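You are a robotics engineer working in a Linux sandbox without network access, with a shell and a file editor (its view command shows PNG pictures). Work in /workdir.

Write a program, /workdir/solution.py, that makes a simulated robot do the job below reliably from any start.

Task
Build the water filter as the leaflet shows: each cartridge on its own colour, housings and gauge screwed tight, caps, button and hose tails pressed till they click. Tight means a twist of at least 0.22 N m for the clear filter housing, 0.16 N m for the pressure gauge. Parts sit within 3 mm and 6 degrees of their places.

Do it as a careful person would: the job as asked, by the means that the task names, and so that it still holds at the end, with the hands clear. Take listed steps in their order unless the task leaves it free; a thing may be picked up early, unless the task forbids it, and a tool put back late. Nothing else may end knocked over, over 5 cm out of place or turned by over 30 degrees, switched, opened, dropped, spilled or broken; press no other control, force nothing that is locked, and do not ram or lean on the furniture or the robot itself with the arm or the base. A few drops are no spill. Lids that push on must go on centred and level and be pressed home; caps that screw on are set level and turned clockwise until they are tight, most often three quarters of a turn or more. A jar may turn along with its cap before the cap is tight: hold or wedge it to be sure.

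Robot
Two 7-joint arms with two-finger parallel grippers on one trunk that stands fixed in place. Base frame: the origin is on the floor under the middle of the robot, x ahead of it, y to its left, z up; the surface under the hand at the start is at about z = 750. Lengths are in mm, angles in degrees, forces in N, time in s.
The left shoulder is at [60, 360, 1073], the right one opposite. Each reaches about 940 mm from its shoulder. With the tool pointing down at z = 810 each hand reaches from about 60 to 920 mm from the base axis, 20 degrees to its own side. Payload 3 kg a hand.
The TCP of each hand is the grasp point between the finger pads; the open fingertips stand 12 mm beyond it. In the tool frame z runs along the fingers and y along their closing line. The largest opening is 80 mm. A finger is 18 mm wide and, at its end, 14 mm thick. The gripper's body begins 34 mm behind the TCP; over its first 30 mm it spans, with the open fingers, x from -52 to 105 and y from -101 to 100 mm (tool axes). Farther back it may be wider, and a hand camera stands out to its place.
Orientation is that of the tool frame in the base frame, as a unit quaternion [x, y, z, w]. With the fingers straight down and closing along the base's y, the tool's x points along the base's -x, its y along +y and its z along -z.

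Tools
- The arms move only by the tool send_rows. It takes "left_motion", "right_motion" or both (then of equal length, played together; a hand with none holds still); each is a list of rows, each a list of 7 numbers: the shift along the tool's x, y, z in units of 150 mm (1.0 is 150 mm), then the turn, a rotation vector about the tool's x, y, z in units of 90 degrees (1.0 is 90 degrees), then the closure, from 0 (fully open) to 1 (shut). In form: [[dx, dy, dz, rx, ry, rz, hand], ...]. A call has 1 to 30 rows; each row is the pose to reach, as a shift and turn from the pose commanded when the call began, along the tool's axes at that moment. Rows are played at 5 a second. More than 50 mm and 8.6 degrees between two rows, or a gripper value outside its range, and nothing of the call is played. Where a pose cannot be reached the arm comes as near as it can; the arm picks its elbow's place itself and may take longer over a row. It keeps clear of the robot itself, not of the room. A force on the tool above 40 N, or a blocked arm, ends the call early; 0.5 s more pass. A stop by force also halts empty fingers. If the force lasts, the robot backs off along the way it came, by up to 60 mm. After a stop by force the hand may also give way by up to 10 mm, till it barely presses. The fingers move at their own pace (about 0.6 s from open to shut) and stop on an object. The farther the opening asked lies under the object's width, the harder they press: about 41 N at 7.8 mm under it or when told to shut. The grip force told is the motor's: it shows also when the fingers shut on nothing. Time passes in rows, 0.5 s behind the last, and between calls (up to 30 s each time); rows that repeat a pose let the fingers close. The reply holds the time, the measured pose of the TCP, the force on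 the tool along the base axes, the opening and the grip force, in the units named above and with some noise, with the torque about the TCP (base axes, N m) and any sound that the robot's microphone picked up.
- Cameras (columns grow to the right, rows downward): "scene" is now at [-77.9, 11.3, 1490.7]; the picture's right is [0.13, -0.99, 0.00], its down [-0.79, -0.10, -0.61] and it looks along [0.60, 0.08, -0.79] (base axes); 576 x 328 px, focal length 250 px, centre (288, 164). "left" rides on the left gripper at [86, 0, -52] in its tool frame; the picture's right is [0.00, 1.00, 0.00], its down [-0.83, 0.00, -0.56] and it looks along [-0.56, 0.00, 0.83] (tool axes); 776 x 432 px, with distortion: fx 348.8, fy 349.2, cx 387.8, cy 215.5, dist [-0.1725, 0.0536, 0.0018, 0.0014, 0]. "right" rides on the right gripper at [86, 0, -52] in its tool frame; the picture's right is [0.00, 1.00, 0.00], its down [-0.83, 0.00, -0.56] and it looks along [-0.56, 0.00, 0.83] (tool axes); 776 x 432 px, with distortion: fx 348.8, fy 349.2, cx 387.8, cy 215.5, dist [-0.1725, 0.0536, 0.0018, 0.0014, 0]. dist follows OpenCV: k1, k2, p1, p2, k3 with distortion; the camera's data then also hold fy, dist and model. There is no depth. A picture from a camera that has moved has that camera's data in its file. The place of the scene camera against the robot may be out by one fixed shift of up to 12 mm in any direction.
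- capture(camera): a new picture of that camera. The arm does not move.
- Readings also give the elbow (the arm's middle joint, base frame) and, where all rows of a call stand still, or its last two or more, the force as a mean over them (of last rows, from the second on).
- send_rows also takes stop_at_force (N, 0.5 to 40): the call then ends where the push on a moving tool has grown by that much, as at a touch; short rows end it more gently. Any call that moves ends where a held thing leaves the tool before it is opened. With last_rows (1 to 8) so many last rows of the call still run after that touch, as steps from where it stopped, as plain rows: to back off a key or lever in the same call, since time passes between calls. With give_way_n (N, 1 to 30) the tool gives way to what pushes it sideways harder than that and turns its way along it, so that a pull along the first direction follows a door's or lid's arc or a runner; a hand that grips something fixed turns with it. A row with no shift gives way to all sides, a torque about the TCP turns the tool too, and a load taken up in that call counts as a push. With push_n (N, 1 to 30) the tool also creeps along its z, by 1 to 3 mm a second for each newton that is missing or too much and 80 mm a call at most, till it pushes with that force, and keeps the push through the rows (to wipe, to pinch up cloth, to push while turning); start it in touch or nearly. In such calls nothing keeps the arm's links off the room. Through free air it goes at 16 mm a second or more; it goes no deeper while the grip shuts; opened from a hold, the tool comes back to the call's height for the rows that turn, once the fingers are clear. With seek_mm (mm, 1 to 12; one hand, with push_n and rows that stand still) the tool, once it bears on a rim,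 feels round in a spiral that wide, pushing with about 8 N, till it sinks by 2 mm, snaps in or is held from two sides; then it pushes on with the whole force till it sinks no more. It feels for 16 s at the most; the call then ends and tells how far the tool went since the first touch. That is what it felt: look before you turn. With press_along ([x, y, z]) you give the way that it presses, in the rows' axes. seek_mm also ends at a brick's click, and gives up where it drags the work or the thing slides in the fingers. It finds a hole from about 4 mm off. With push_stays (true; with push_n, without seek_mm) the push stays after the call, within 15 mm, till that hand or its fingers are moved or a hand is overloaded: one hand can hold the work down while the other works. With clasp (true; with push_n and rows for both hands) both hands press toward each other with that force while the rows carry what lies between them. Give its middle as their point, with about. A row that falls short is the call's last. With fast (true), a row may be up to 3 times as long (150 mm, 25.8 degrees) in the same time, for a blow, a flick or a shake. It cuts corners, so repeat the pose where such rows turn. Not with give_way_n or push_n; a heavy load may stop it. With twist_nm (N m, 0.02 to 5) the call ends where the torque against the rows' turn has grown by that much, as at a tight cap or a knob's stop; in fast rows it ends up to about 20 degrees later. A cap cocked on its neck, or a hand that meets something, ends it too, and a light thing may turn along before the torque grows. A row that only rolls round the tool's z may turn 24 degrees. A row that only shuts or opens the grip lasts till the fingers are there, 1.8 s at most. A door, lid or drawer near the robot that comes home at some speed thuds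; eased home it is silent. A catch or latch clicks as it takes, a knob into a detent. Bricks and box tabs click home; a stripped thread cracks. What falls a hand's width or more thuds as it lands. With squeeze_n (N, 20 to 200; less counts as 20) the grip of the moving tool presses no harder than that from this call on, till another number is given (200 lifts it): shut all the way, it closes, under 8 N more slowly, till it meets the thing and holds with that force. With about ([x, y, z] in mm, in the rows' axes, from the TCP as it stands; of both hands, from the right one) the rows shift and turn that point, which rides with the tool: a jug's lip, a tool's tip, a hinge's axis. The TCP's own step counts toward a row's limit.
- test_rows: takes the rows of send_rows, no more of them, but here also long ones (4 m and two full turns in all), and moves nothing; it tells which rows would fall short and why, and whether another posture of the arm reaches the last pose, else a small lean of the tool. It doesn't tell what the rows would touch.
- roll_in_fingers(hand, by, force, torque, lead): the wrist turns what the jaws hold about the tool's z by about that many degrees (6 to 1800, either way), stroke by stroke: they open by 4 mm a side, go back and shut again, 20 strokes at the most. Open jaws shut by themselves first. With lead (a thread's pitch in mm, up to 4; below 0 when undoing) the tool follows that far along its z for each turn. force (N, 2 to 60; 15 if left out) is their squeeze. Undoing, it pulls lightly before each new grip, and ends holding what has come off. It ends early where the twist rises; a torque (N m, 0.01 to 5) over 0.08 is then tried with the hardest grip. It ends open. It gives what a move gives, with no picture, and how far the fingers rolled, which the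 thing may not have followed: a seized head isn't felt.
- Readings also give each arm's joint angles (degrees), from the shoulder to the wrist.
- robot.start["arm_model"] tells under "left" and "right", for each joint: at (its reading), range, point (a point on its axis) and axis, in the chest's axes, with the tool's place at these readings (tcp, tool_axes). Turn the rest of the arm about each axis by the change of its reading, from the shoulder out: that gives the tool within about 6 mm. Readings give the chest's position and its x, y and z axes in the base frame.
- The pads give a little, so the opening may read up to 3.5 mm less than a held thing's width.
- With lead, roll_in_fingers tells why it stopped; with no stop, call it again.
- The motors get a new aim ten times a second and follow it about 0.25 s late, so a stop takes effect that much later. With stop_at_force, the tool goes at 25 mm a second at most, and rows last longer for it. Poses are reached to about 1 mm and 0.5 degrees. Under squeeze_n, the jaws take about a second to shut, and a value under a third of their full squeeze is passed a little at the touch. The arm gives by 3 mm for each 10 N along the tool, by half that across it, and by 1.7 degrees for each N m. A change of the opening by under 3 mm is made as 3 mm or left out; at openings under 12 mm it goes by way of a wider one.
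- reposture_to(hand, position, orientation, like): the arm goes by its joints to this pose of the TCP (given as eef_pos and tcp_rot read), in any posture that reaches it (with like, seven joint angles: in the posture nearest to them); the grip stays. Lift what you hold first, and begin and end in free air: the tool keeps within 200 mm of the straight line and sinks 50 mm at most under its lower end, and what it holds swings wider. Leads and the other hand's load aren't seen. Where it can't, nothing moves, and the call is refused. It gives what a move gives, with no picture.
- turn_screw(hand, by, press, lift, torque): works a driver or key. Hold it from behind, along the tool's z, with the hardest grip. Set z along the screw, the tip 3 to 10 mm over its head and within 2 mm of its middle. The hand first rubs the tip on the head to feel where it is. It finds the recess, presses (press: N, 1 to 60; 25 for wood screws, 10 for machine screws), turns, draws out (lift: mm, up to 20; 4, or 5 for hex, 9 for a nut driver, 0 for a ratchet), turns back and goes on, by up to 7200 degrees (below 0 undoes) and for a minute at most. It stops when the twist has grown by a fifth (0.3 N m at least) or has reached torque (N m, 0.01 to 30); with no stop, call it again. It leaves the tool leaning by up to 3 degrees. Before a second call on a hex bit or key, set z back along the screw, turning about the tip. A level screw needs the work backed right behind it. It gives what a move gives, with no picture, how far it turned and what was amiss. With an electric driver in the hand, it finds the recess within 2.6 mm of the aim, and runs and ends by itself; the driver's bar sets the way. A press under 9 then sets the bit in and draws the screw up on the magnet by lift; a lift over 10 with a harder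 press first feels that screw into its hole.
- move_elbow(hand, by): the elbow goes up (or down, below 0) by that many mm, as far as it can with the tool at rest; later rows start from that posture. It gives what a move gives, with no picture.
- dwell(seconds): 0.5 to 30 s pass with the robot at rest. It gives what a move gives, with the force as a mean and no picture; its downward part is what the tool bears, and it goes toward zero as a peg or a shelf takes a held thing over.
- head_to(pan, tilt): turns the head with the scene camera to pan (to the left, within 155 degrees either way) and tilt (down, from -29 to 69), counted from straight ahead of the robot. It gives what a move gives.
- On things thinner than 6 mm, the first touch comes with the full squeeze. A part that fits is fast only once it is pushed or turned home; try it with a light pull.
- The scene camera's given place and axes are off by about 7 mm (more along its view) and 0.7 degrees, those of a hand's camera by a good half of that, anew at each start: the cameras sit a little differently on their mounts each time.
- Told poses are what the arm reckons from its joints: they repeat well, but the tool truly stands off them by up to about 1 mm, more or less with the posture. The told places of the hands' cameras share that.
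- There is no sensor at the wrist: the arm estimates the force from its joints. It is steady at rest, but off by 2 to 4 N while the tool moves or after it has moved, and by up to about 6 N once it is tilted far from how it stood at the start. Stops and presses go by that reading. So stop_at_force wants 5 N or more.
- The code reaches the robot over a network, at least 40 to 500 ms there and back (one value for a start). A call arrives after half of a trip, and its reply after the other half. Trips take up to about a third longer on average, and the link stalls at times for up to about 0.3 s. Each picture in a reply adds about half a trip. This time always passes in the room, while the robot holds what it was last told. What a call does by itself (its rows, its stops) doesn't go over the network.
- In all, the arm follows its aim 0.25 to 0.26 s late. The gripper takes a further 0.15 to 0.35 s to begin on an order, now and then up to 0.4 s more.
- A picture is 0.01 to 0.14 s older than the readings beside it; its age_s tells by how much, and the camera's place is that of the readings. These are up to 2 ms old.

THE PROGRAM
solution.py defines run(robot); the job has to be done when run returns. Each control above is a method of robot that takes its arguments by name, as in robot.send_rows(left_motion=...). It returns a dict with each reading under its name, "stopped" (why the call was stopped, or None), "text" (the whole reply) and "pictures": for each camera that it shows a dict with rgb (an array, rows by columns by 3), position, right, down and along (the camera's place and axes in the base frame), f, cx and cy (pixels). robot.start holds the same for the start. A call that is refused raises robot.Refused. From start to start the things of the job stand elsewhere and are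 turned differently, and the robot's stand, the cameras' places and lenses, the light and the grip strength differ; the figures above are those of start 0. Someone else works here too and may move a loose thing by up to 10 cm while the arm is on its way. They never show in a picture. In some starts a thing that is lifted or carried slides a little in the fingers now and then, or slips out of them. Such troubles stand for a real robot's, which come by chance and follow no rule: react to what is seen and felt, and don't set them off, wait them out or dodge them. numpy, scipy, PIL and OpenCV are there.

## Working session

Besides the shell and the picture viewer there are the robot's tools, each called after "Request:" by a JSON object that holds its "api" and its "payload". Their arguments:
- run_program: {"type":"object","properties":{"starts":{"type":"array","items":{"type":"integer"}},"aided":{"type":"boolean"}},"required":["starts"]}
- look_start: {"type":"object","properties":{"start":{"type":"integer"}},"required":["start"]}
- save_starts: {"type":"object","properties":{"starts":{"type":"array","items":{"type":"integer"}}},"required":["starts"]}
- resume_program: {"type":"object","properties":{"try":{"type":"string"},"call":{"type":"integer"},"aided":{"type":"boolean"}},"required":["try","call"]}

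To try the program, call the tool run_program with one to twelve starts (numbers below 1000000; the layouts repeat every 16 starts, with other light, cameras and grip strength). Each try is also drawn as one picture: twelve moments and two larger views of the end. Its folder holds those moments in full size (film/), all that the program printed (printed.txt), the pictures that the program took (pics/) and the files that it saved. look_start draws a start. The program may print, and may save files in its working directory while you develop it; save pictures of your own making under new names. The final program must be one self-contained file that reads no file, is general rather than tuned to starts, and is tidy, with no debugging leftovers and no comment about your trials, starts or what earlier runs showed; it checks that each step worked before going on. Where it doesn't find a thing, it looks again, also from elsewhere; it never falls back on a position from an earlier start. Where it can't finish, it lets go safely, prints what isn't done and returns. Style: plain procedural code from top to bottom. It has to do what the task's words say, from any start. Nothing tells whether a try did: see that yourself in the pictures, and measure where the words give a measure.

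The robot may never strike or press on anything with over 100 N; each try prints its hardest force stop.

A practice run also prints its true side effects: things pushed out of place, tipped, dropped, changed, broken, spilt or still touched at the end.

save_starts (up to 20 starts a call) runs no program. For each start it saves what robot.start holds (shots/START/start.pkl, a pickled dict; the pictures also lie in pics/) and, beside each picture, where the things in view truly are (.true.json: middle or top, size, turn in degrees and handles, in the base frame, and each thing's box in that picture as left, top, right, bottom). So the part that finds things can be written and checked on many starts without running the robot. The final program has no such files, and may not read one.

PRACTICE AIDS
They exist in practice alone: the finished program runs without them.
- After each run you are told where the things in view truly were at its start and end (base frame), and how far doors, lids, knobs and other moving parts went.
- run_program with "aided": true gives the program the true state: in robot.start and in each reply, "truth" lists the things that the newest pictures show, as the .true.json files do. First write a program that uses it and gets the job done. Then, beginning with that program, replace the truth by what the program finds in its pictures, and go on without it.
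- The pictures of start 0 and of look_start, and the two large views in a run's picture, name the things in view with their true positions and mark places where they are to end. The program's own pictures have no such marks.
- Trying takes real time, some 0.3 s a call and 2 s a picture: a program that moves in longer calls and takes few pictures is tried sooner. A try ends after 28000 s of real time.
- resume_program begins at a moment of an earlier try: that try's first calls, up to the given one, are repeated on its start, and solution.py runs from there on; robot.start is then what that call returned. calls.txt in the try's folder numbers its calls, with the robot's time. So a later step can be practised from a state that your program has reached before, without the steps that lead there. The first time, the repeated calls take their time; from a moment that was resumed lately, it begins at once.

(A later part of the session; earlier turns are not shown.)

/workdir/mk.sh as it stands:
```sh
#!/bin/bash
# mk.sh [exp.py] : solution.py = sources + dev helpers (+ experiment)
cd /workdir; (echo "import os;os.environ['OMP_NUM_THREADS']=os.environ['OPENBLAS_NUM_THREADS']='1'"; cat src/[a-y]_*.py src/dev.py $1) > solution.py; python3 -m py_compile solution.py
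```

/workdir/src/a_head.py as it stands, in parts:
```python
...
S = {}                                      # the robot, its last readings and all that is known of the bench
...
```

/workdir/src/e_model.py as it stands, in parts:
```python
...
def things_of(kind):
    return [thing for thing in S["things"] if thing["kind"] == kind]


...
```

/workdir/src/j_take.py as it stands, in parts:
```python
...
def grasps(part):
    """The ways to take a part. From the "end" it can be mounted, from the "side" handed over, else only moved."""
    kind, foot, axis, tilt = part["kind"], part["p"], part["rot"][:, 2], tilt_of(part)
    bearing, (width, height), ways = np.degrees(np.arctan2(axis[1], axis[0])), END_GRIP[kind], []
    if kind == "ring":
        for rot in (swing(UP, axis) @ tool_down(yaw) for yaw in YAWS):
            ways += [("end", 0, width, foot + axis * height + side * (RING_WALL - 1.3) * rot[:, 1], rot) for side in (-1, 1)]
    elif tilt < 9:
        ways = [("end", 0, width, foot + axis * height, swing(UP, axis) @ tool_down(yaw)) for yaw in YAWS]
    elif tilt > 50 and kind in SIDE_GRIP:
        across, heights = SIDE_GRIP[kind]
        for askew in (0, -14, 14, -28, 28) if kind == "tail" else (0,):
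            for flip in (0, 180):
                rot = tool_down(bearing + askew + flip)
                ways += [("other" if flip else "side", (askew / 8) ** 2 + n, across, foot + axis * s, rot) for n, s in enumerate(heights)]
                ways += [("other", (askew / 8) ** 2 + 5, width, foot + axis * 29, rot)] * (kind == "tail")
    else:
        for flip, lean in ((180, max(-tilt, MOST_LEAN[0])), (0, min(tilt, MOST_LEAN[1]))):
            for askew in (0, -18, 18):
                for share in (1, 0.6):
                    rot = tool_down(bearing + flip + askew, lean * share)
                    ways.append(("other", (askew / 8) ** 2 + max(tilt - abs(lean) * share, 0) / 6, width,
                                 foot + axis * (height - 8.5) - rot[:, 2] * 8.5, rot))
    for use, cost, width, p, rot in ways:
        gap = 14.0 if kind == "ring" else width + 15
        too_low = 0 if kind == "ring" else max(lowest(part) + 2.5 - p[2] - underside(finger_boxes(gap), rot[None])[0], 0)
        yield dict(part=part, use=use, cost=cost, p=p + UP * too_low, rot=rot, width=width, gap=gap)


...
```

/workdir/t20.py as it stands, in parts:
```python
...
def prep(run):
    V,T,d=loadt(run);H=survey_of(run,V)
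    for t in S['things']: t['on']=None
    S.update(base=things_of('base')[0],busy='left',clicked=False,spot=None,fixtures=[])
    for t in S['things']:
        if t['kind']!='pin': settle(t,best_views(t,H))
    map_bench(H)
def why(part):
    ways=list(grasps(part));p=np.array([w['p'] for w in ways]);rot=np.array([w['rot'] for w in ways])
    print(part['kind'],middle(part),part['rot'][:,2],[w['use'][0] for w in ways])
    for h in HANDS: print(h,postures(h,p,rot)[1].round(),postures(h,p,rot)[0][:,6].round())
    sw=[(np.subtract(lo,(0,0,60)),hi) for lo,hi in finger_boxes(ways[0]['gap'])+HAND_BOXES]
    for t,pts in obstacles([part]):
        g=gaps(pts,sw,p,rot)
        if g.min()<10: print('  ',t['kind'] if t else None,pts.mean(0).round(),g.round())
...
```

```bash
cd /workdir; cat src/k_mount.py src/l_run.py src/dev.py; cat t18.py t20.py; cat ov.py ld.py
```

```text
# ---------------------------------------------------------------- mounting parts

# Heights of a part's foot over the base's bottom: seated, on the rim of what it goes over, and clear of all under it.
SEATS = {"button": (30.5, 40, 72), "tail": (30.5, 40, 72), "gauge": (30.5, 40, 72), "ring": (30.3, 46, 90),
         "cap": (145, 152, 180), "housing": (35, 46, 175), **{colour: (46, 66, 92) for colour in COLOURS}}
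# Threads: pitch (mm), the usual turn till tight (degrees), and the twist to end with (N m).
THREADS = {"gauge": (1.25, 1450, 0.26), "housing": (3.0, 1080, 0.32)}


def seat_line(kind, place):
    """The line on which a part goes home: its point at the level of the base's bottom, and its direction."""
    if kind == "cap":
        cartridge = things_of(place)[0]
        return cartridge["p"] - cartridge["rot"][:, 2] * BOSS_TOP, cartridge["rot"][:, 2]
    return S["base"]["p"] + S["base"]["rot"] @ (*{**PEGS, **BOSSES}[place], 0), S["base"]["rot"][:, 2]


def foot_height(part, place):
    follow()
    point, axis = seat_line(part["kind"], place)
    return float((part["p"] - point) @ axis)


def over_seat(kind, local, place, height, rot):
    """The tool's pose, near this attitude, that holds a part on its seat's line at this height."""
    point, axis = seat_line(kind, place)
    rot = swing(rot @ local[1][:, 2], axis) @ rot
    return point + axis * height - rot @ local[0], rot


def mounting(hand, kind, place):
    """The cheapest attitude for this hand at a seat. For a thread it is the start of a stroke of so many degrees."""
    local = held(hand)["local"] if held(hand) else (UP * END_GRIP[kind][1], DOWN)
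    seat, _, clear = SEATS[kind]
    p, rot = (np.array(column) for column in zip(*(over_seat(kind, local, place, seat + 14 * (kind == "ring"), tool_down(yaw)) for yaw in YAWS)))
    cost, blocker = rate(hand, p, rot, [], obstacles([held(hand)]), clear - seat)
    plans = []
    for steps in (9, 7, 5, 3) if kind in THREADS else (0,):
        for first in range(len(YAWS)):
            worst = max(range(first - steps, first + 1), key=lambda k: cost[k])
            effort = angle_of(rot[first] @ tool_pose(hand)[1].T) / 120 + (30 / steps if steps else 0)
            plans.append(dict(cost=cost[worst] + effort, blocker=blocker[worst], rot=tool_down(YAWS[first]), stroke=15.0 * steps))
    return min(plans, key=lambda plan: plan["cost"])


def sight(hand, kind, place):
    """Look where the seat is and how the part sits in the fingers."""
    view = look(hand)
    if not refit(S["base"], [view], (3, 3, 0.3, 0.2, 0.2, 1.5), least=0.3, reaches=(12, 8, 5, 3, 2)):
        raise Trouble("the base is not where it was")
    follow()
    if kind == "cap":
        refit(things_of(place)[0], [view], (1, 1, 0.3, 0.7, 0.7, 0.1))
        attach(things_of(place)[0], "base")
    if held(hand):
        check_hold(hand, view, (0.7, 0.7, 1.5, 3, 3, 0.3) if kind == "ring" else (0.7, 0.3, 1.5, 0.2, 1.5, 0.2))
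    return view


def push(hand, force, **options):
    send(hand, [aimed_pose(hand)] * 5, push_n=force, **options)


def engage(hand, place, rot):
    """Bring the held part over its seat and onto it. If it lands on the rim, feel for the way in."""
    part = held(hand)
    kind, (seat, rim, clear) = part["kind"], SEATS[part["kind"]]
    at = lambda height: over_seat(kind, part["local"], place, height, rot)
    travel(hand, *at(clear))
    sight(hand, kind, place)
    if feel_to(hand, *at(rim + 6)) > 4 and feel_to(hand, *at(rim + 6)) > 4:
        raise Trouble(f"the {kind} meets something on its way down")
    for _ in range(3):
        sight(hand, kind, place)
        S["clicked"] = False
        feel_to(hand, *at(rim - 1 if kind == "ring" else seat), step=2)
        entered = rim + 1.5 if kind in ("ring", "housing") else rim - 2
        note_height(part, place)  #DEV
        if foot_height(part, place) > entered:
            push(hand, 9, seek_mm=4)
            note_height(part, place)  #DEV
        if foot_height(part, place) <= entered:
            return
        back_off(hand, 8)
    raise Trouble(f"the {kind} does not go onto its seat")


def press(hand, place):
    """Press the held part home, harder and harder till it clicks; a cartridge has no click."""
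    part = held(hand)
    for force in (9, 15, 22, 30):
        push(hand, force)
        note_height(part, place)  #DEV
        if S["clicked"] or part["kind"] in COLOURS and foot_height(part, place) < SEATS[part["kind"]][0] + 2:
            return
    raise Trouble(f"the {part['kind']} does not go home")


def turned(pose, point, axis, degrees):
    """The pose turned clockwise about a line."""
    spin = turn(axis, -degrees)
    return point + spin @ (pose[0] - point), spin @ pose[1]


def screw(hand, place, rot, stroke):
    """Turn the held part down its thread stroke by stroke, then tighten it in small steps to a measured twist."""
    part = held(hand)
    kind, (point, axis) = part["kind"], seat_line(part["kind"], place)
    (pitch, usual, tight), (width, height), seat = THREADS[kind], END_GRIP[kind], SEATS[kind][0]
    level, total, snug, zero = min(foot_height(part, place), seat + pitch * usual / 360), 0.0, False, np.zeros(3)
    twist = lambda: reading(hand, "ft_torque") @ axis
    while total < 1.7 * usual:
        start, free = aimed_pose(hand), twist()
        if snug:
            for angle in np.arange(3, min(stroke, 46), 3):
                send(hand, [turned((start[0] - 2 * axis, start[1]), point, axis, angle)])
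                if twist() - free > tight + 0.1:
                    break
            loaded = twist()
        else:
            send_stopped = send(hand, [turned(start, point, axis, angle) for angle in np.arange(7.5, stroke + 1, 7.5)], push_n=6, twist_nm=0.45)
        went = (rotvec(start[1].T @ tool_pose(hand)[1])[2] + 90) % 360 - 90
        total += max(went, 20)
        level = max(level - pitch * went / 360, foot_height(part, place), seat)
        grip(hand, width + 12)
        say("stroke", kind, "went", went, "total", total, "level", level, foot_height(part, place), "snug", snug, "twist", *([loaded - twist(), loaded - free] if snug else []))  #DEV
        if snug and loaded - twist() > tight:
            return
        snug = loaded - twist() > 0.1 if snug else send_stopped
        send_rows(hand, [((0, 0, -4), (0, 0, -angle), width + 12) for angle in np.linspace(0, went, int(abs(went) / 23) + 2)])
        part["local"] = (UP * height, DOWN)
        move(hand, *over_seat(kind, part["local"], place, level, rot))
        if abs(grip(hand, 0) - width) > 2.5:
            raise Trouble(f"the fingers did not get the {kind}")
    raise Trouble(f"the {kind} does not get tight")


def seated(hand, part, place):
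    """Look whether the part sits at its place."""
    kind = part["kind"]
    view = sight(hand, "", place)
    point, axis = seat_line(kind, place)
    home = point + axis * SEATS[kind][0]
    part.update(p=home, rot=swing(UP, axis))
    seen = refit(part, [view], (0.8, 0.8, 2, 4, 4, 0.1), starts=[(home + axis * 6, part["rot"])], least=0.3)
    say("seated", kind, seen, part["p"] - home, angle_between(part["rot"][:, 2], axis))  #DEV
    return seen and np.linalg.norm(part["p"] - home) < 3 and angle_between(part["rot"][:, 2], axis) < 6


def flatten_ring(hand, ring, place, rot):
    """Press a ring that hangs on its boss down with both fingertips."""
    point, axis = seat_line("ring", place)
    slope = (ring["rot"][:, 2] - axis) * (1, 1, 0)
    rots = np.array([tool_down(yaw) for yaw in YAWS])
    p = np.tile(point + axis * (SLAB + 17.5), (len(rots), 1))
    cost = rate(hand, p, rots, [], obstacles([ring]))[0] - 20 * np.abs(rots[:, :, 1] @ unit(slope)) + angle_of(rots @ rot.T) / 90
    S["gap"][hand] = 47.5
    travel(hand, p[0] + UP * 40, rots[cost.argmin()])
    feel_to(hand, p[0], rots[cost.argmin()], step=3)
    back_off(hand, HOVER)


def mount(hand, place):
    part = held(hand)
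    kind, plan = part["kind"], mounting(hand, part["kind"], place)
    if plan["cost"] >= BLOCKED:
        raise Trouble(f"the hand has no room at the seat of the {kind}")
    park(OTHER[hand])
    engage(hand, place, plan["rot"])
    if kind in THREADS:
        screw(hand, place, plan["rot"], plan["stroke"])
        part["on"] = None
        back_off(hand, HOVER)
    else:
        if kind != "ring":
            press(hand, place)
        let_go(hand, 5 if kind == "ring" else 12)
    for attempt in range(3):
        if seated(hand, part, place):
            return attach(part, "base")
        if kind != "ring" or attempt == 2:
            raise Trouble(f"the {kind} does not sit at its place")
        flatten_ring(hand, part, place, plan["rot"])


# ---------------------------------------------------------------- the job

# The leaflet's steps in their order: the kind of part and its place on the base.
STEPS = ([("button", "button"), ("tail", "in"), ("tail", "out"), ("gauge", "gauge")] + [("ring", colour) for colour in COLOURS]
         + [(colour, colour) for colour in COLOURS] + [(kind, colour) for kind in ("cap", "housing") for colour in COLOURS])


def next_move(kind, place):
    """The plan for the next part to take: one of this kind, or a thing that is in its way."""
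    mounts = {hand: mounting(hand, kind, place) for hand in HANDS}
    best, afterwards = min(HANDS, key=lambda hand: mounts[hand]["cost"]), {}
    detour = mounts[best]["cost"] + 30
    for hand in HANDS:
        afterwards.update({(hand, "end"): min(mounts[hand]["cost"], detour), (hand, "other"): detour + 10,
                           (hand, "side"): 5 + min(mounts[OTHER[hand]]["cost"], detour)})
    plan = min((best_grasp(part, afterwards) for part in things_of(kind) if not part["on"]), key=lambda plan: plan["cost"])
    plan["mount"] = plan["use"] != "other" and mounts[plan["hand"] if plan["use"] == "end" else OTHER[plan["hand"]]]["cost"] <= detour
    plan["blocker"] = mounts[best]["blocker"] or plan["blocker"]
    for _ in range(3):
        if plan["blocker"] and plan["cost"] < np.inf:
            plan = dict(best_grasp(plan["blocker"], {(hand, "other"): 10 for hand in HANDS}), mount=False)
    if plan["blocker"] or plan["cost"] == np.inf:
        raise Trouble(f"no hand can get at the {plan['part']['kind']}")
    return plan


def recover():
    """After trouble: get the hands free and clear, and look round where it happened."""
    busy = S["busy"]
    spot = tool_pose(busy)[0] if S["spot"] is None else S["spot"]
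    for hand in (busy, OTHER[busy]):
        if held(hand) and (S["gap"][hand] > 0 or reading(hand, "opening") < 2):
            forget(held(hand))
        p, rot = aimed_pose(hand)
        if p[2] < 1100:
            move(hand, p + UP * 50 if held(hand) else p - rot[:, 2] * 50, rot)
    for hand in HANDS:
        if held(hand):
            park(OTHER[hand])
            set_down(hand)
    S["spot"] = None
    look_round(spot)


def install(kind, place):
    """Do one step of the leaflet, clearing the way, standing the part up and starting again as often as need be."""
    trouble, failures = None, 0
    for _ in range(16):
        try:
            if trouble:
                trouble = None
                recover()
            if not things_of("base") or all(part["on"] for part in things_of(kind)):
                take_stock(overview(20 * failures), BENCH)
            if not things_of("base") or all(part["on"] for part in things_of(kind)):
                raise Trouble(f"the {kind if things_of('base') else 'base'} is not to be seen")
            plan = next_move(kind, place)
            note_plan(kind, place, plan)  #DEV
            if pick(plan):
                hand = hand_over(plan["hand"]) if plan["use"] == "side" else plan["hand"]
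                if plan["mount"]:
                    return mount(hand, place)
                set_down(hand, for_both=plan["part"]["kind"] == kind)
        except Trouble as error:
            trouble, failures = error, failures + 1
            note_trouble(error)  #DEV
            if failures > 5:
                raise
    raise Trouble(f"the {kind} could not be brought to its seat")


def wind_up():
    """Put down what is still held and take both hands clear."""
    for hand in (S["busy"], OTHER[S["busy"]]):
        try:
            if held(hand) and reading(hand, "opening") > 2:
                set_down(hand)
            S["gap"][hand] = max(S["gap"][hand], 30)
            park(hand)
        except Trouble as trouble:
            print(f"The {hand} hand could not be taken clear: {trouble}.")


def run(robot):
    begin(robot)
    left = list(STEPS)
    try:
        first_survey()
        while left:
            install(*left[0])
            left.pop(0)
        print("The water filter is built.")
    except Trouble as trouble:
        print(f"Stopped because {trouble}. Not done:", ", ".join(f"{kind} ({place})" for kind, place in left))
    wind_up()

# ---- development helpers (not in the final file)
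import time, pickle, os, traceback
DEV = dict(n=0, log=None, pics=[], t0=time.time(), truth=[], cpu=0)
def say(*a):
    if DEV["log"] is None: DEV["log"] = open("log.txt", "w")
    print(*[np.round(x, 1).tolist() if isinstance(x, np.ndarray) else round(float(x), 2) if isinstance(x, float) else x for x in a], file=DEV["log"], flush=True)
def trace_call(name, arguments, r):
    DEV["n"] += 1
    if name == "capture":
        h = arguments["camera"]; DEV["truth"] = r.get("truth") or []
        pic = dict(r["pictures"][h]); pic["rgb"] = cv2.imencode(".png", pic["rgb"], [cv2.IMWRITE_PNG_COMPRESSION, 1])[1]
        os.makedirs("cap", exist_ok=True)
        pickle.dump(dict(n=DEV["n"], cam=h, pic=pic, truth=r.get("truth"), r={k: v for k, v in S["reading"].items() if k not in ("pictures", "text", "truth", "arm_model")},
                         S={k: S.get(k) for k in ("things", "base", "fix", "gain", "mount", "leaflet", "fixtures", "gap", "arms", "chest")}), open(f"cap/{DEV['n']}.pkl", "wb"))
        say(f"#{DEV['n']} capture {h}"); return
    extra = [l for l in r["text"].split("\n") if not l.startswith(("left_", "right_", "clock", "chest", "head", "right joints", "left joints", "stops so far", "stopped in row"))]
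    hs = [h for h in HANDS if arguments.get("hand") == h or h + "_motion" in arguments]
    opt = {k: v for k, v in arguments.items() if k not in ("left_motion", "right_motion", "hand", "position", "orientation", "like")}
    s = f"#{DEV['n']} {name[:3]} t={r.get('clock')} rt={time.time()-DEV['t0']:.0f} " + " ".join(f"{k[:5]}={v}" for k, v in opt.items())
    for h in hs:
        if h + "_eef_pos" in r: s += f" {h[0].upper()}{len(arguments.get(h+'_motion',''))} {r[h+'_eef_pos']} F{r[h+'_force']} T{r[h+'_ft_torque'][2]} o{r[h+'_opening']} q3={r[h+'_joint angles'][2]:.0f} q7={r[h+'_joint angles'][6]:.0f}"
    say(s.replace(", ", " "), "STOP " + r["stopped"].replace("the commanded pose", "cp").replace("the force on the tool", "F").replace(" (the readings are from after the stop)", "").replace("stopped in ", "")[:110] if r["stopped"] else "", *extra)
TRUE_NAMES = {"base": "filter base", "ring": "sealing ring", "white": "white sed", "black": "black carbon", "orange": "orange resin", "tail": "hose tail", "button": "button", "gauge": "gauge", "cap": "end cap", "housing": "housing"}
def true_error(thing):
    c = [t for t in DEV["truth"] if TRUE_NAMES.get(thing["kind"], "?") in t["name"]]
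    if not c: return ""
    m = thing["p"] + thing["rot"][:, 2] * {"base": 33, "gauge": 14.5, "cap": 7, "button": 8.5}.get(thing["kind"], height_of(thing["kind"]) / 2)
    t = min(c, key=lambda t: np.linalg.norm(m - t["centre"]))
    return f"ERR{(m - t['centre']).round(1).tolist()} tilt {tilt_of(thing):.0f}/{t.get('tilt')}".replace(", ", " ")
def note_fit(thing, before, tries):
    say("  fit", thing["kind"], thing["on"] or "", f"{thing['score']:.2f}/{thing['evidence']:.0f}", "moved", thing["p"] - before[0], f"{angle_between(thing['rot'][:,2], before[1][:,2]):.1f}d",
        *([f"{t['evidence']:.0f}" for t in tries] if len(tries) > 1 else []), true_error(thing))
def note_stock():
    say("STOCK", "; ".join(f"{t['kind']}{middle(t).round().astype(int).tolist()}t{tilt_of(t):.0f}s{t.get('score',0):.2f}".replace(", ", " ") for t in S["things"] if not t["on"] and t["kind"] != "pin"),
        "MISSING", {k: n - len(things_of(k)) for k, n in WANTED.items() if n != len(things_of(k))})
def note_height(part, place):
    say("  height", part["kind"], foot_height(part, place), "aside", part["p"] - seat_line(part["kind"], place)[0] - seat_line(part["kind"], place)[1] * foot_height(part, place), "clicked", S["clicked"])
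def note_plan(kind, place, plan):
    say(f"PLAN #{DEV['n']} t={S['reading']['clock']} {kind}>{place}:", plan["hand"], plan["use"], plan["part"]["kind"], middle(plan["part"]).round(), f"tilt {tilt_of(plan['part']):.0f} cost {plan['cost']:.0f}", "mount" if plan["mount"] else "STAGE")
def note_trouble(error):
    say(f"TROUBLE #{DEV['n']}", error)
_run = run
def run(robot):
    cv2.setNumThreads(1)
    pickle.dump({k: v for k, v in robot.start.items() if k not in ("text", "pictures")}, open("start.pkl", "wb"))
    try: _run(robot)
    except Exception: say("CRASH", traceback.format_exc()); print("CRASH")
    say("END", S["reading"]["clock"], "cpu", time.process_time())
# kinematic dry run of the planner on saved layouts
from ld import *
import ld
G=vars(ld)
def dry(run):
    V,T,d=loadt(run);H=survey_of(run,V);out=[]
    for t in S['things']: t['on']=None
    S.update(base=things_of('base')[0],busy='left',clicked=False,spot=None,fixtures=[])
    for t in S['things']:
        if t['kind']!='pin': settle(t,best_views(t,H))
    map_bench(H)
    R={};st=dict(rows=0,calls=0,)
    def put(h,p,rot,q):
        R[h+'_eef_pos']=p;R[h+'_tcp_rot']=Rotation.from_matrix(rot).as_quat();R[h+'_joint angles']=q;R[h+'_force']=np.zeros(3);R[h+'_ft_torque']=np.zeros(3)
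    for h in HANDS:
        p=np.array([300,520*SIDE[h],1120.]);put(h,p,DOWN,postures(h,p,DOWN)[0][0]);R[h+'_opening']=80
    S['reading']=R;S['aim']={}
    def call(name,**a):
        st['calls']+=1
        if name=='reposture_to':
            out.append('J');put(a['hand'],np.array(a['position']),Rotation.from_quat(a['orientation']).as_matrix(),np.array(a['like']));return dict(stopped=None)
        h=[h for h in HANDS if h+'_motion' in a][0];p0,r0=tool_pose(h);q=reading(h,'joint angles');last=(p0,r0)
        assert len(a[h+'_motion'])<=30
        for row in a[h+'_motion']:
            st['rows']+=1;p=p0+r0@np.array(row[:3])*150;r=r0@from_rotvec(np.array(row[3:6])*90)
            assert np.linalg.norm(p-last[0])<50 and (angle_of(r@last[1].T)<8.6 or abs(row[3])+abs(row[4])==0),(np.linalg.norm(p-last[0]),angle_of(r@last[1].T));last=(p,r)
            
            if st['rows']%2 and row is not a[h+'_motion'][-1]: continue
            q,room=inverse(h,p,r,q,rounds=10);q=q[0];ok=np.linalg.norm(forward(h,q)[0][0]-p)<3 and angle_of(forward(h,q)[1][0]@r.T)<2;room=np.array([1 if ok else -1])
        if room[0]<0: out.append(f"SHORT{p.round()}{q.round()}");p,r=[x[0] for x in forward(h,q)[:2]]
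        if os.environ.get("V"): print(h,len(a[h+"_motion"]),p.round(),q.round(),room.round())
        put(h,p,r,q);R[h+'_opening']=max(S['gap'][h],R.get('w'+h,3) if S['gap'][h]==0 else 0);return dict(stopped=None)
    sz=G['seize0']=G.get('seize0',G['seize'])
    def seize(h,part,w): R['w'+h]=w; sz(h,part,w)
    def seated(h,part,place):
        pt,ax=seat_line(part['kind'],place);part.update(p=pt+ax*SEATS[part['kind']][0],rot=np.eye(3));return True
    def screw(h,place,rot,stroke): out.append(f'stroke{stroke:.0f}')
    def note_plan(kind,place,plan):
        out.append(('\n   ' if not plan['mount'] and 0 else '')+f"{plan['part']['kind']}:{plan['hand'][0].upper()}{plan['use'][0]}{plan['cost']:.0f}"+('' if plan['mount'] else '*'))
    def nt(e): out.append(f'TROUBLE({e})'); raise KeyError
    nop=lambda *a,**k:True
    G.update(call=call,look=lambda h:follow(),confirm=nop,check_hold=nop,refit=nop,sight=nop,seize=seize,seated=seated,screw=screw,press=nop,note_plan=note_plan,note_trouble=nt,note_height=nop)
    t0=time.process_time()
    for kind,place in STEPS:
        if all(t['on'] for t in things_of(kind)): out.append('no-'+kind);continue
        try: install(kind,place)
        except (KeyError,Trouble):
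            for h in HANDS:
                if held(h): forget(held(h))
            if kind in COLOURS: break
    print(int(run.split('t')[-1])%16,' '.join(out),st,f'cpu {time.process_time()-t0:.0f}',flush=True)
if __name__=='__main__':
    runs=sum([NEW if a=='new' else OLD if a=='old' else [r for r in NEW+OLD if r.endswith('t'+a)] for a in sys.argv[1:]],[])
    if len(runs)==1: dry(runs[0])
    else: pmap(dry,runs)
from ld import *
def prep(run):
    V,T,d=loadt(run);H=survey_of(run,V)
    for t in S['things']: t['on']=None
    S.update(base=things_of('base')[0],busy='left',clicked=False,spot=None,fixtures=[])
    for t in S['things']:
        if t['kind']!='pin': settle(t,best_views(t,H))
    map_bench(H)
def why(part):
    ways=list(grasps(part));p=np.array([w['p'] for w in ways]);rot=np.array([w['rot'] for w in ways])
    print(part['kind'],middle(part),part['rot'][:,2],[w['use'][0] for w in ways])
    for h in HANDS: print(h,postures(h,p,rot)[1].round(),postures(h,p,rot)[0][:,6].round())
    sw=[(np.subtract(lo,(0,0,60)),hi) for lo,hi in finger_boxes(ways[0]['gap'])+HAND_BOXES]
    for t,pts in obstacles([part]):
        g=gaps(pts,sw,p,rot)
        if g.min()<10: print('  ',t['kind'] if t else None,pts.mean(0).round(),g.round())
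if __name__=='__main__':
    prep('017_start102');why(max(things_of('housing'),key=lambda t:t['p'][0]));print(S['room'].max())
    prep('017_start103');[why(t) for t in things_of('tail')]
    prep('017_start97');[why(t) for t in things_of('housing')];print(S['room'].max())
    prep('017_start109');[why(t) for t in things_of('housing')];print(S['room'].max())
# overlay helper: crops round things with the model's visible edges
def crop(view,group,size=230,draw=True,margin=1.15,txt='',span=None,up=True):
    th=group[0];c=middle(th);far=np.linalg.norm(c-view['eye'])
    r=span or (150 if th['kind']=='base' else np.hypot(height_of(th['kind'])/2,max(t[2] for t in SHAPES[th['kind']])))*margin
    # re-projected virtual pinhole camera looking straight at the thing
    z=unit(c-view['eye']); x=np.cross(z,UP) if abs(z[2])<.995 else view['axes'][:,0]; A=frame(z,x)
    g=(np.arange(size)-size/2+.5)/size*2*r; X,Y=np.meshgrid(g,g)
    P=c+X[...,None]*A[:,0]+Y[...,None]*A[:,1]
    px=project(view,P).astype(np.float32)
    im=cv2.remap(view['rgb'],px,None,cv2.INTER_CUBIC)
    im=(255*(im/255.)**.75).astype(np.uint8)[...,::-1].copy()
    if draw:
        try:
            pts,nor,col,sh=outline(view,th,others(th,view))
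            q=(pts-view['eye'])@A; uv=q[:,:2]/q[:,2:]*far/(2*r)*size+size/2-.5
            for u,k in zip(uv,sh): cv2.circle(im,(int(u[0]*16),int(u[1]*16)),12,(255,255,0) if k else (255,0,255),-1,cv2.LINE_AA,4)
        except Exception as e: print(e)
    cv2.putText(im,txt or f"{th['kind']} {far:.0f}",(2,11),0,.38,(0,255,255),1)
    return im
def sheet(ims,cols,f='v/a.png'):
    ims=list(ims)
    while len(ims)%cols: ims.append(np.zeros_like(ims[0]))
    cv2.imwrite('/workdir/'+f,np.vstack([np.hstack(ims[i:i+cols]) for i in range(0,len(ims),cols)]))
import os;os.environ['OMP_NUM_THREADS']=os.environ['OPENBLAS_NUM_THREADS']='1'
import pickle,time,sys,glob
exec(''.join(open(f).read() for f in sorted(glob.glob('/workdir/src/[a-y]_*.py'))))
cv2.setNumThreads(0);np.set_printoptions(precision=2,suppress=True,linewidth=170)
def say(*a): print(*[round(x,2) if isinstance(x,float) else x for x in a])
MOUNT=(np.array([86.4,0,-52.1]),np.array([[0,1,0],[-.827,0,-.5622],[-.5622,0,.827]]).T)
def load(run):
    d=pickle.load(open(glob.glob(f'/workdir/runs/{run}')[-1]+'/pics.pkl','rb'))
    st=d['start']
    S.clear()
    S.update(reading=st,aim={},gap={h:80. for h in HANDS},chest=np.array(st['chest position']),arms={h:{k:np.array(v) for k,v in st['arm_model'][h].items()} for h in HANDS},fix={},gain={},things=[],leaflet=[],mount={h:MOUNT for h in HANDS})
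    for h in HANDS: S['arms'][h]['axis']=unit(S['arms'][h]['axis'])
    V=[];T={}
    for e in d['pics']:
        S['reading']=e['r']
        v=make_view(e['pic'],e['cam'] if e['cam']!='scene' else None);v['n']=e['n'];v['r']=e['r'];V.append(v)
        for t in e['truth'] or []: T[(t['name'],tuple(t['centre']))]=t
    return V,list(T.values()),d
import os
def survey_of(run,V): return [v for v in V if v['hand'] and v['gap']>70][:10 if run[:3]=='006' else 14]
def loadc(run):
    V,T,d=load(run);f='/workdir/v/fix_'+run.replace('*','')+'.pkl'
    if os.path.exists(f): S['fix'],S['pts']=pickle.load(open(f,'rb'))
    else:
        S['pts']=calibrate(survey_of(run,V));pickle.dump((S['fix'],S['pts']),open(f,'wb'))
    for v in V:
        if v['hand']: correct(v,S['fix'][v['hand']])
    return V,T,d
KN={'blue':'base','red':'ring','white':'white','black':'black','orange':'orange','brass':'tail','yellow':'button','pressure':'gauge','green':'cap','clear':'housing'}
def truth_things(T):
    out=[]
    for t in T:
        k=KN.get(t['name'].split()[0])
        if k is None or not any(w in t['name'] for w in('filter','seal','cartr','tail','button','gauge','end cap')) or 'board' in t['name']: continue
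        h=66 if k=='base' else height_of(k)
        th=new_thing(k,np.array(t['centre'])-[0,0,h/2],turn(UP,t['yaw']+(90 if k=='base' else 0)-0));th['t']=t
        if k=='base': th['rot']=turn(UP,t['yaw'])
        out.append(th)
    return out
exec(open('/workdir/ov.py').read())

NEW=[f'017_start{n}' for n in (96,97,98,100,102,103,109,111)]
OLD=[f'006_start{n}' for n in range(48,64)]
def loadt(run):
    V,T,d=loadc(run);S['things'],S['gain']=pickle.load(open(f'/workdir/v/things_{run}.pkl','rb'));find_leaflet(S['pts']);return V,T,d
def tilt(t): return angle_between(t['rot'][:,2],UP)
def true_of(g,TT):
    c=[t for t in TT if t['kind']==g['kind']]
    return min(c,key=lambda t:np.linalg.norm(np.array(t['t']['centre'])-middle(g)))['t'] if c else None
def pmap(f,L):
    import multiprocessing as mp
    with mp.Pool(2) as p: return p.map(f,L,1)
```

```bash
cd /workdir; cat > t21.py <<'E'
from t20 import *
prep('006_start53')
for t in things_of('cap'): why(t)
print(S['leaflet'])
E
python3 t21.py
```

```text
cap [ 596.12 -199.49  758.86] [ 0.52 -0.    0.86] ['o', 'o', 'o', 'o', 'o', 'o', 'o', 'o', 'o', 'o', 'o', 'o']
left [inf inf inf inf inf inf inf inf inf inf inf inf] [-140. -139. -155. -155. -125. -122.   40.   41.   25.   25.   54.   57.]
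right [0. 0. 0. 0. 0. 0. 0. 0. 0. 0. 0. 0.] [-168. -166. -159. -156. -177. -177.   10.   11.   20.   23.   -1.   -1.]
   None [715.  63. 889.] [0. 0. 0. 0. 0. 0. 0. 0. 0. 0. 0. 0.]
cap [ 465.85 -148.65  763.64] [ 0. -0.  1.] ['e', 'e', 'e', 'e', 'e', 'e', 'e', 'e', 'e', 'e', 'e', 'e', 'e', 'e', 'e', 'e', 'e', 'e', 'e', 'e', 'e', 'e', 'e', 'e']
left [0. 0. 0. 0. 3. 8. 9. 3. 1. 0. 0. 0. 0. 0. 0. 0. 0. 0. 0. 0. 0. 0. 0. 0.] [  51.   65.   78.   89.   98.  106. -197. -189. -180. -169. -157. -143. -128. -113.  -98.  -83.  -68.  -54.  -39.  -24.   -9.    6.   21.   36.]
right [0. 0. 0. 0. 0. 0. 0. 0. 0. 0. 0. 0. 0. 0. 0. 1. 4. 7. 3. 1. 0. 0. 0. 0.] [  27.   12.   -3.  -17.  -32.  -47.  -62.  -77.  -92. -107. -122. -136. -150. -162. -173. -181. -187.  102.   95.   88.   80.   69.   56.   42.]
cap [ 328.57 -133.95  763.64] [ 0. -0.  1.] ['e', 'e', 'e', 'e', 'e', 'e', 'e', 'e', 'e', 'e', 'e', 'e', 'e', 'e', 'e', 'e', 'e', 'e', 'e', 'e', 'e', 'e', 'e', 'e']
left [0. 0. 0. 1. 5. 9. 4. 1. 0. 0. 0. 0. 0. 0. 0. 0. 0. 0. 0. 0. 0. 0. 0. 0.] [  60.   73.   84.   93.  101. -196. -189. -181. -172. -160. -147. -133. -118. -103.  -88.  -73.  -58.  -43.  -28.  -13.    2.   17.   31.   46.]
right [5. 5. 5. 5. 5. 5. 5. 5. 5. 5. 5. 5. 5. 5. 5. 5. 5. 6. 6. 5. 5. 5. 5. 5.] [  39.   25.   10.   -5.  -20.  -35.  -50.  -65.  -80.  -95. -109. -124. -138. -150. -161. -169. -175. -182.   95.   87.   81.   74.   64.   52.]
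   gauge [ 379. -151.  776.] [24. 16.  7.  0.  0.  0.  0.  2. 12. 20. 26. 27. 24. 16.  7.  0.  0.  0.  0.  2. 12. 20. 26. 27.]
[('leaflet', array([698.44,  15.51, 851.87]), array([[ 0.49,  0.1 , -0.87],
       [-0.05,  1.  ,  0.08],
       [ 0.87, -0.  ,  0.49]]), [np.float64(-117.01494443644185), np.float64(-172.12424795397607), -5], [np.float64(192.98505556355815), np.float64(269.0134765969221), 8])]
```

```bash
cd /workdir; sed -i 's/for share in (1, 0.6):/for share in (1, 0.6, 0.2):/' src/j_take.py; python3 t21.py | head -5; ./mk.sh
```

```text
cap [ 596.12 -199.49  758.86] [ 0.52 -0.    0.86] ['o', 'o', 'o', 'o', 'o', 'o', 'o', 'o', 'o', 'o', 'o', 'o', 'o', 'o', 'o', 'o', 'o', 'o']
left [inf inf  4. inf inf  6. inf inf  2. inf inf  5. inf inf  8. inf inf  2.] [-140. -139. -137. -155. -155. -153. -125. -122. -120.   40.   41.   43.   25.   25.   26.   54.   57.   60.]
right [0. 0. 0. 0. 0. 0. 0. 0. 0. 0. 0. 0. 0. 0. 0. 0. 0. 0.] [-168. -166. -163. -159. -156. -149. -177. -177. -175.   10.   11.   14.   20.   23.   29.   -1.   -1.   -1.]
   None [715.  63. 889.] [ 0.  0. 17.  0.  0.  0.  0.  0.  0.  0.  0. 16.  0.  0.  0.  0.  0. 16.]
cap [ 465.85 -148.65  763.64] [ 0. -0.  1.] ['e', 'e', 'e', 'e', 'e', 'e', 'e', 'e', 'e', 'e', 'e', 'e', 'e', 'e', 'e', 'e', 'e', 'e', 'e', 'e', 'e', 'e', 'e', 'e']
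```

Request:
{"api": "run_program", "payload": {"starts": [130,131,133,136,137,139], "aided": true}}

```text
start 130: the program ran to its end; ended at 655 s after 252 calls; force stops 1, the hardest at 40 N; side effects: none; picture: runs/018_start130/film.png
truly, at the start (base frame, mm): blue filter base middle [525.0, 12.0, 790.0], turned -91.0 degrees; red sealing ring middle [390.0, -296.0, 772.0], turned -91.0 degrees; white sediment cartridge middle [539.0, 351.0, 810.0], turned -83.0 degrees; red sealing ring middle [482.0, -297.0, 772.0], turned -91.0 degrees; black carbon cartridge middle [653.0, 174.0, 803.0], turned 50.0 degrees; red sealing ring middle [574.0, -298.0, 772.0], turned -91.0 degrees; orange resin cartridge middle [540.0, 202.0, 810.0], turned 25.0 degrees; brass hose tail middle [358.0, 280.0, 766.0], turned 53.0 degrees; brass hose tail middle [417.0, -134.0, 766.0], turned 47.0 degrees; yellow air vent button middle [431.0, 170.0, 766.0], turned 169.0 degrees; pressure gauge middle [414.0, -57.0, 772.0], turned -146.0 degrees; green end cap middle [336.0, -21.0, 763.0], turned 94.0 degrees; green end cap middle [443.0, -177.0, 764.0], turned 54.0 degrees; green end cap middle [660.0, -205.0, 757.0], turned -16.0 degrees; clear filter housing middle [362.0, 72.0, 784.0], turned 55.0 degrees; clear filter housing middle [455.0, 357.0, 784.0], turned -17.0 degrees
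truly, at the end (base frame, mm): blue filter base middle [545.0, -332.0, 802.0], turned -65.0 degrees; red sealing ring middle [390.0, -296.0, 772.0], turned -91.0 degrees; white sediment cartridge middle [540.0, 351.0, 810.0], turned -83.0 degrees; red sealing ring middle [482.0, -303.0, 772.0], turned -95.0 degrees; black carbon cartridge middle [653.0, 174.0, 803.0], turned 50.0 degrees; orange resin cartridge middle [540.0, 202.0, 810.0], turned 25.0 degrees; brass hose tail middle [552.0, -449.0, 800.0], turned -94.0 degrees; brass hose tail middle [460.0, -256.0, 828.0], turned 117.0 degrees; yellow air vent button middle [524.0, -389.0, 799.0], turned 166.0 degrees; pressure gauge middle [415.0, -57.0, 772.0], turned -146.0 degrees; green end cap middle [336.0, -21.0, 763.0], turned 94.0 degrees; green end cap middle [435.0, -167.0, 764.0], turned 50.0 degrees; green end cap middle [660.0, -205.0, 757.0], turned -16.0 degrees; clear filter housing middle [362.0, 72.0, 784.0], turned 55.0 degrees; clear filter housing middle [455.0, 357.0, 784.0], turned -17.0 degrees; clear filter housing middle [580.0, 422.0, 782.0], turned 147.0 degrees
Stopped because the base is not to be seen. Not done: tail (out), gauge (gauge), ring (white), ring (black), ring (orange), white (white), black (black), orange (orange), cap (white), cap (black), cap (orange), housing (white), housing (black), housing (orange)

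start 131: the program ran to its end; ended at 326 s after 126 calls; force stops 0; side effects: none; picture: runs/018_start131/film.png
truly, at the start (base frame, mm): blue filter base middle [528.0, 74.0, 790.0], turned -91.0 degrees; red sealing ring middle [405.0, -297.0, 772.0], turned -90.0 degrees; white sediment cartridge middle [533.0, 250.0, 810.0], turned -88.0 degrees; red sealing ring middle [497.0, -298.0, 772.0], turned -90.0 degrees; black carbon cartridge middle [640.0, 255.0, 810.0], turned -176.0 degrees; red sealing ring middle [589.0, -298.0, 772.0], turned -90.0 degrees; orange resin cartridge middle [413.0, 143.0, 810.0], turned -113.0 degrees; brass hose tail middle [386.0, 25.0, 766.0], turned 116.0 degrees; brass hose tail middle [433.0, 74.0, 766.0], turned 148.0 degrees; pressure gauge middle [331.0, -106.0, 764.0], turned -96.0 degrees; green end cap middle [364.0, -193.0, 764.0], turned -124.0 degrees; green end cap middle [419.0, -60.0, 764.0], turned 6.0 degrees; green end cap middle [721.0, -228.0, 757.0], turned 158.0 degrees; clear filter housing middle [371.0, 317.0, 785.0], turned 33.0 degrees; clear filter housing middle [500.0, 378.0, 784.0], turned 82.0 degrees; clear filter housing middle [643.0, 380.0, 784.0], turned -27.0 degrees
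truly, at the end (base frame, mm): blue filter base middle [528.0, 74.0, 790.0], turned -91.0 degrees; red sealing ring middle [405.0, -297.0, 772.0], turned -90.0 degrees; white sediment cartridge middle [533.0, 250.0, 810.0], turned -88.0 degrees; red sealing ring middle [497.0, -298.0, 772.0], turned -90.0 degrees; black carbon cartridge middle [640.0, 255.0, 810.0], turned -176.0 degrees; red sealing ring middle [589.0, -298.0, 772.0], turned -90.0 degrees; orange resin cartridge middle [413.0, 143.0, 810.0], turned -113.0 degrees; brass hose tail middle [385.0, 27.0, 766.0], turned 115.0 degrees; brass hose tail middle [433.0, 74.0, 766.0], turned 148.0 degrees; yellow air vent button middle [484.0, 33.0, 796.0], turned 101.0 degrees; pressure gauge middle [331.0, -106.0, 764.0], turned -96.0 degrees; green end cap middle [364.0, -193.0, 764.0], turned -124.0 degrees; green end cap middle [419.0, -60.0, 764.0], turned 6.0 degrees; green end cap middle [721.0, -228.0, 757.0], turned 158.0 degrees; clear filter housing middle [367.0, 315.0, 784.0], turned 35.0 degrees; clear filter housing middle [500.0, 378.0, 784.0], turned 82.0 degrees
truly, parts that move: clothes peg jaw turns from 0 (shut) to 18 (open) degrees: -0 at the start, -0 to -0 on the way, -0 at the end
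Stopped because the fingers did not get the tail. Not done: tail (in), tail (out), gauge (gauge), ring (white), ring (black), ring (orange), white (white), black (black), orange (orange), cap (white), cap (black), cap (orange), housing (white), housing (black), housing (orange)

start 133: the program ran to its end; ended at 874 s after 318 calls; force stops 0; side effects: none; picture: runs/018_start133/film.png
truly, at the start (base frame, mm): blue filter base middle [481.0, 51.0, 790.0], turned -78.0 degrees; red sealing ring middle [353.0, -289.0, 772.0], turned -90.0 degrees; white sediment cartridge middle [450.0, 255.0, 810.0], turned 104.0 degrees; red sealing ring middle [445.0, -290.0, 772.0], turned -90.0 degrees; black carbon cartridge middle [565.0, 258.0, 810.0], turned -7.0 degrees; red sealing ring middle [537.0, -290.0, 772.0], turned -90.0 degrees; orange resin cartridge middle [398.0, 268.0, 810.0], turned -13.0 degrees; brass hose tail middle [330.0, 189.0, 766.0], turned -82.0 degrees; brass hose tail middle [333.0, 117.0, 766.0], turned -98.0 degrees; yellow air vent button middle [330.0, -6.0, 766.0], turned 113.0 degrees; pressure gauge middle [380.0, -151.0, 772.0], turned 86.0 degrees; green end cap middle [329.0, -134.0, 764.0], turned -172.0 degrees; green end cap middle [467.0, -149.0, 764.0], turned 166.0 degrees; green end cap middle [597.0, -200.0, 762.0], turned 164.0 degrees; clear filter housing middle [322.0, 340.0, 784.0], turned 12.0 degrees; clear filter housing middle [431.0, 403.0, 783.0], turned 40.0 degrees
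truly, at the end (base frame, mm): blue filter base middle [482.0, 27.0, 790.0], turned -74.0 degrees; red sealing ring middle [353.0, -289.0, 772.0], turned -90.0 degrees; white sediment cartridge middle [450.0, 255.0, 810.0], turned 104.0 degrees; red sealing ring middle [445.0, -290.0, 772.0], turned -90.0 degrees; black carbon cartridge middle [565.0, 258.0, 810.0], turned -7.0 degrees; red sealing ring middle [537.0, -290.0, 772.0], turned -90.0 degrees; orange resin cartridge middle [398.0, 268.0, 810.0], turned -13.0 degrees; brass hose tail middle [470.0, -89.0, 806.0], turned -116.0 degrees; brass hose tail middle [411.0, 119.0, 806.0], turned -144.0 degrees; yellow air vent button middle [452.0, -26.0, 796.0], turned 117.0 degrees; pressure gauge middle [380.0, -152.0, 772.0], turned 86.0 degrees; green end cap middle [329.0, -134.0, 764.0], turned -172.0 degrees; green end cap middle [467.0, -149.0, 764.0], turned 166.0 degrees; green end cap middle [597.0, -200.0, 762.0], turned 164.0 degrees; clear filter housing middle [322.0, 340.0, 784.0], turned 12.0 degrees; clear filter housing middle [431.0, 403.0, 783.0], turned 40.0 degrees
Stopped because the tail is not to be seen. Not done: tail (out), gauge (gauge), ring (white), ring (black), ring (orange), white (white), black (black), orange (orange), cap (white), cap (black), cap (orange), housing (white), housing (black), housing (orange)

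start 136: the program ran to its end; ended at 323 s after 117 calls; force stops 0; side effects: none; picture: runs/018_start136/film.png
truly, at the start (base frame, mm): blue filter base middle [525.0, 36.0, 790.0], turned -104.0 degrees; red sealing ring middle [398.0, -250.0, 772.0], turned -90.0 degrees; white sediment cartridge middle [370.0, 106.0, 810.0], turned -156.0 degrees; red sealing ring middle [490.0, -250.0, 772.0], turned -90.0 degrees; black carbon cartridge middle [560.0, 219.0, 810.0], turned 169.0 degrees; red sealing ring middle [582.0, -250.0, 772.0], turned -90.0 degrees; orange resin cartridge middle [401.0, 355.0, 810.0], turned 54.0 degrees; brass hose tail middle [335.0, 344.0, 761.0], turned -164.0 degrees; brass hose tail middle [353.0, 42.0, 766.0], turned -52.0 degrees; yellow air vent button middle [393.0, -64.0, 766.0], turned -138.0 degrees; pressure gauge middle [499.0, 254.0, 772.0], turned 143.0 degrees; green end cap middle [330.0, -27.0, 757.0], turned 73.0 degrees; green end cap middle [340.0, -152.0, 763.0], turned 33.0 degrees; green end cap middle [664.0, -227.0, 757.0], turned -105.0 degrees; clear filter housing middle [331.0, 195.0, 782.0], turned -126.0 degrees; clear filter housing middle [499.0, 344.0, 785.0], turned -32.0 degrees
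truly, at the end (base frame, mm): blue filter base middle [525.0, 36.0, 790.0], turned -104.0 degrees; red sealing ring middle [398.0, -250.0, 772.0], turned -90.0 degrees; white sediment cartridge middle [370.0, 106.0, 810.0], turned -156.0 degrees; red sealing ring middle [490.0, -250.0, 772.0], turned -90.0 degrees; black carbon cartridge middle [560.0, 219.0, 810.0], turned 169.0 degrees; red sealing ring middle [582.0, -250.0, 772.0], turned -90.0 degrees; orange resin cartridge middle [401.0, 355.0, 810.0], turned 54.0 degrees; brass hose tail middle [333.0, 346.0, 761.0], turned 147.0 degrees; brass hose tail middle [353.0, 42.0, 766.0], turned -52.0 degrees; yellow air vent button middle [473.0, 5.0, 796.0], turned -138.0 degrees; pressure gauge middle [499.0, 254.0, 772.0], turned 143.0 degrees; green end cap middle [330.0, -27.0, 757.0], turned 73.0 degrees; green end cap middle [340.0, -152.0, 763.0], turned 32.0 degrees; green end cap middle [664.0, -227.0, 757.0], turned -105.0 degrees; clear filter housing middle [331.0, 195.0, 782.0], turned -126.0 degrees; clear filter housing middle [499.0, 345.0, 785.0], turned -32.0 degrees
Stopped because the fingers do not get down beside the tail. Not done: tail (in), tail (out), gauge (gauge), ring (white), ring (black), ring (orange), white (white), black (black), orange (orange), cap (white), cap (black), cap (orange), housing (white), housing (black), housing (orange)

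start 137: the program ran to its end; ended at 681 s after 249 calls; force stops 1, the hardest at 40 N; side effects: none; picture: runs/018_start137/film.png
truly, at the start (base frame, mm): blue filter base middle [530.0, 110.0, 790.0], turned -90.0 degrees; red sealing ring middle [398.0, -200.0, 772.0], turned -90.0 degrees; white sediment cartridge middle [398.0, 203.0, 810.0], turned -95.0 degrees; red sealing ring middle [490.0, -200.0, 772.0], turned -90.0 degrees; black carbon cartridge middle [616.0, 292.0, 810.0], turned 164.0 degrees; red sealing ring middle [582.0, -200.0, 772.0], turned -90.0 degrees; orange resin cartridge middle [422.0, 277.0, 810.0], turned -17.0 degrees; brass hose tail middle [377.0, 252.0, 766.0], turned -57.0 degrees; brass hose tail middle [388.0, -40.0, 766.0], turned -135.0 degrees; yellow air vent button middle [352.0, 175.0, 766.0], turned -31.0 degrees; pressure gauge middle [377.0, 111.0, 772.0], turned -34.0 degrees; green end cap middle [335.0, -53.0, 761.0], turned -160.0 degrees; green end cap middle [432.0, -62.0, 764.0], turned -78.0 degrees; green end cap middle [609.0, -89.0, 764.0], turned 135.0 degrees; clear filter housing middle [401.0, 400.0, 785.0], turned 79.0 degrees; clear filter housing middle [495.0, 288.0, 833.0], turned 86.0 degrees
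truly, at the end (base frame, mm): blue filter base middle [530.0, 110.0, 790.0], turned -90.0 degrees; red sealing ring middle [398.0, -200.0, 772.0], turned -90.0 degrees; white sediment cartridge middle [534.0, -350.0, 803.0], turned -105.0 degrees; red sealing ring middle [490.0, -200.0, 772.0], turned -90.0 degrees; black carbon cartridge middle [616.0, 292.0, 810.0], turned 164.0 degrees; red sealing ring middle [582.0, -200.0, 772.0], turned -90.0 degrees; orange resin cartridge middle [686.0, -320.0, 803.0], turned -16.0 degrees; brass hose tail middle [487.0, 2.0, 806.0], turned -119.0 degrees; yellow air vent button middle [487.0, 68.0, 796.0], turned -15.0 degrees; pressure gauge middle [377.0, 111.0, 772.0], turned -34.0 degrees; green end cap middle [335.0, -53.0, 761.0], turned -160.0 degrees; green end cap middle [432.0, -62.0, 764.0], turned -78.0 degrees; green end cap middle [609.0, -89.0, 764.0], turned 135.0 degrees; clear filter housing middle [401.0, 400.0, 785.0], turned 79.0 degrees; clear filter housing middle [475.0, 550.0, 826.0], turned 86.0 degrees; clear filter housing middle [621.0, 390.0, 784.0], turned 63.0 degrees
Stopped because the tail is not where it was. Not done: tail (out), gauge (gauge), ring (white), ring (black), ring (orange), white (white), black (black), orange (orange), cap (white), cap (black), cap (orange), housing (white), housing (black), housing (orange)

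start 139: the program ran to its end; ended at 1195 s after 476 calls; force stops 1, the hardest at 40 N; side effects: none; picture: runs/018_start139/film.png
truly, at the start (base frame, mm): blue filter base middle [581.0, -100.0, 790.0], turned 91.0 degrees; red sealing ring middle [406.0, -412.0, 772.0], turned -91.0 degrees; white sediment cartridge middle [421.0, -181.0, 810.0], turned 84.0 degrees; red sealing ring middle [498.0, -413.0, 772.0], turned -91.0 degrees; black carbon cartridge middle [611.0, 74.0, 810.0], turned 59.0 degrees; red sealing ring middle [590.0, -415.0, 772.0], turned -91.0 degrees; orange resin cartridge middle [510.0, 132.0, 810.0], turned 42.0 degrees; brass hose tail middle [381.0, -21.0, 766.0], turned -137.0 degrees; brass hose tail middle [341.0, -162.0, 761.0], turned -138.0 degrees; yellow air vent button middle [362.0, -111.0, 766.0], turned 130.0 degrees; pressure gauge middle [411.0, 37.0, 772.0], turned -173.0 degrees; green end cap middle [336.0, -201.0, 757.0], turned 58.0 degrees; green end cap middle [497.0, -273.0, 764.0], turned -11.0 degrees; green end cap middle [637.0, -289.0, 764.0], turned 58.0 degrees; clear filter housing middle [397.0, 198.0, 784.0], turned 26.0 degrees; clear filter housing middle [495.0, 234.0, 784.0], turned -62.0 degrees
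truly, at the end (base frame, mm): blue filter base middle [562.0, -169.0, 796.0], turned 101.0 degrees; red sealing ring middle [406.0, -412.0, 772.0], turned -91.0 degrees; white sediment cartridge middle [422.0, -181.0, 810.0], turned 84.0 degrees; red sealing ring middle [498.0, -413.0, 772.0], turned -91.0 degrees; black carbon cartridge middle [611.0, 74.0, 810.0], turned 59.0 degrees; red sealing ring middle [560.0, -211.0, 813.0], turned -105.0 degrees; orange resin cartridge middle [511.0, 131.0, 810.0], turned 42.0 degrees; brass hose tail middle [624.0, -267.0, 817.0], turned 101.0 degrees; brass hose tail middle [584.0, -55.0, 807.0], turned -70.0 degrees; yellow air vent button middle [596.0, -119.0, 801.0], turned 155.0 degrees; pressure gauge middle [612.0, -202.0, 810.0], turned -163.0 degrees; green end cap middle [336.0, -201.0, 757.0], turned 58.0 degrees; green end cap middle [497.0, -273.0, 764.0], turned -11.0 degrees; green end cap middle [639.0, -291.0, 765.0], turned 56.0 degrees; clear filter housing middle [398.0, 198.0, 784.0], turned 26.0 degrees; clear filter housing middle [495.0, 234.0, 784.0], turned -62.0 degrees
truly, parts that move: clothes peg jaw turns from 0 (shut) to 18 (open) degrees: -0 at the start, -0 to -0 on the way, -0 at the end; tumble dryer water tank slides from 0 (shut) to 200 (open) mm: 0 at the start, 0 to 0 on the way, 0 at the end
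Stopped because the base is not to be seen. Not done: ring (white), ring (black), ring (orange), white (white), black (black), orange (orange), cap (white), cap (black), cap (orange), housing (white), housing (black), housing (orange)
```

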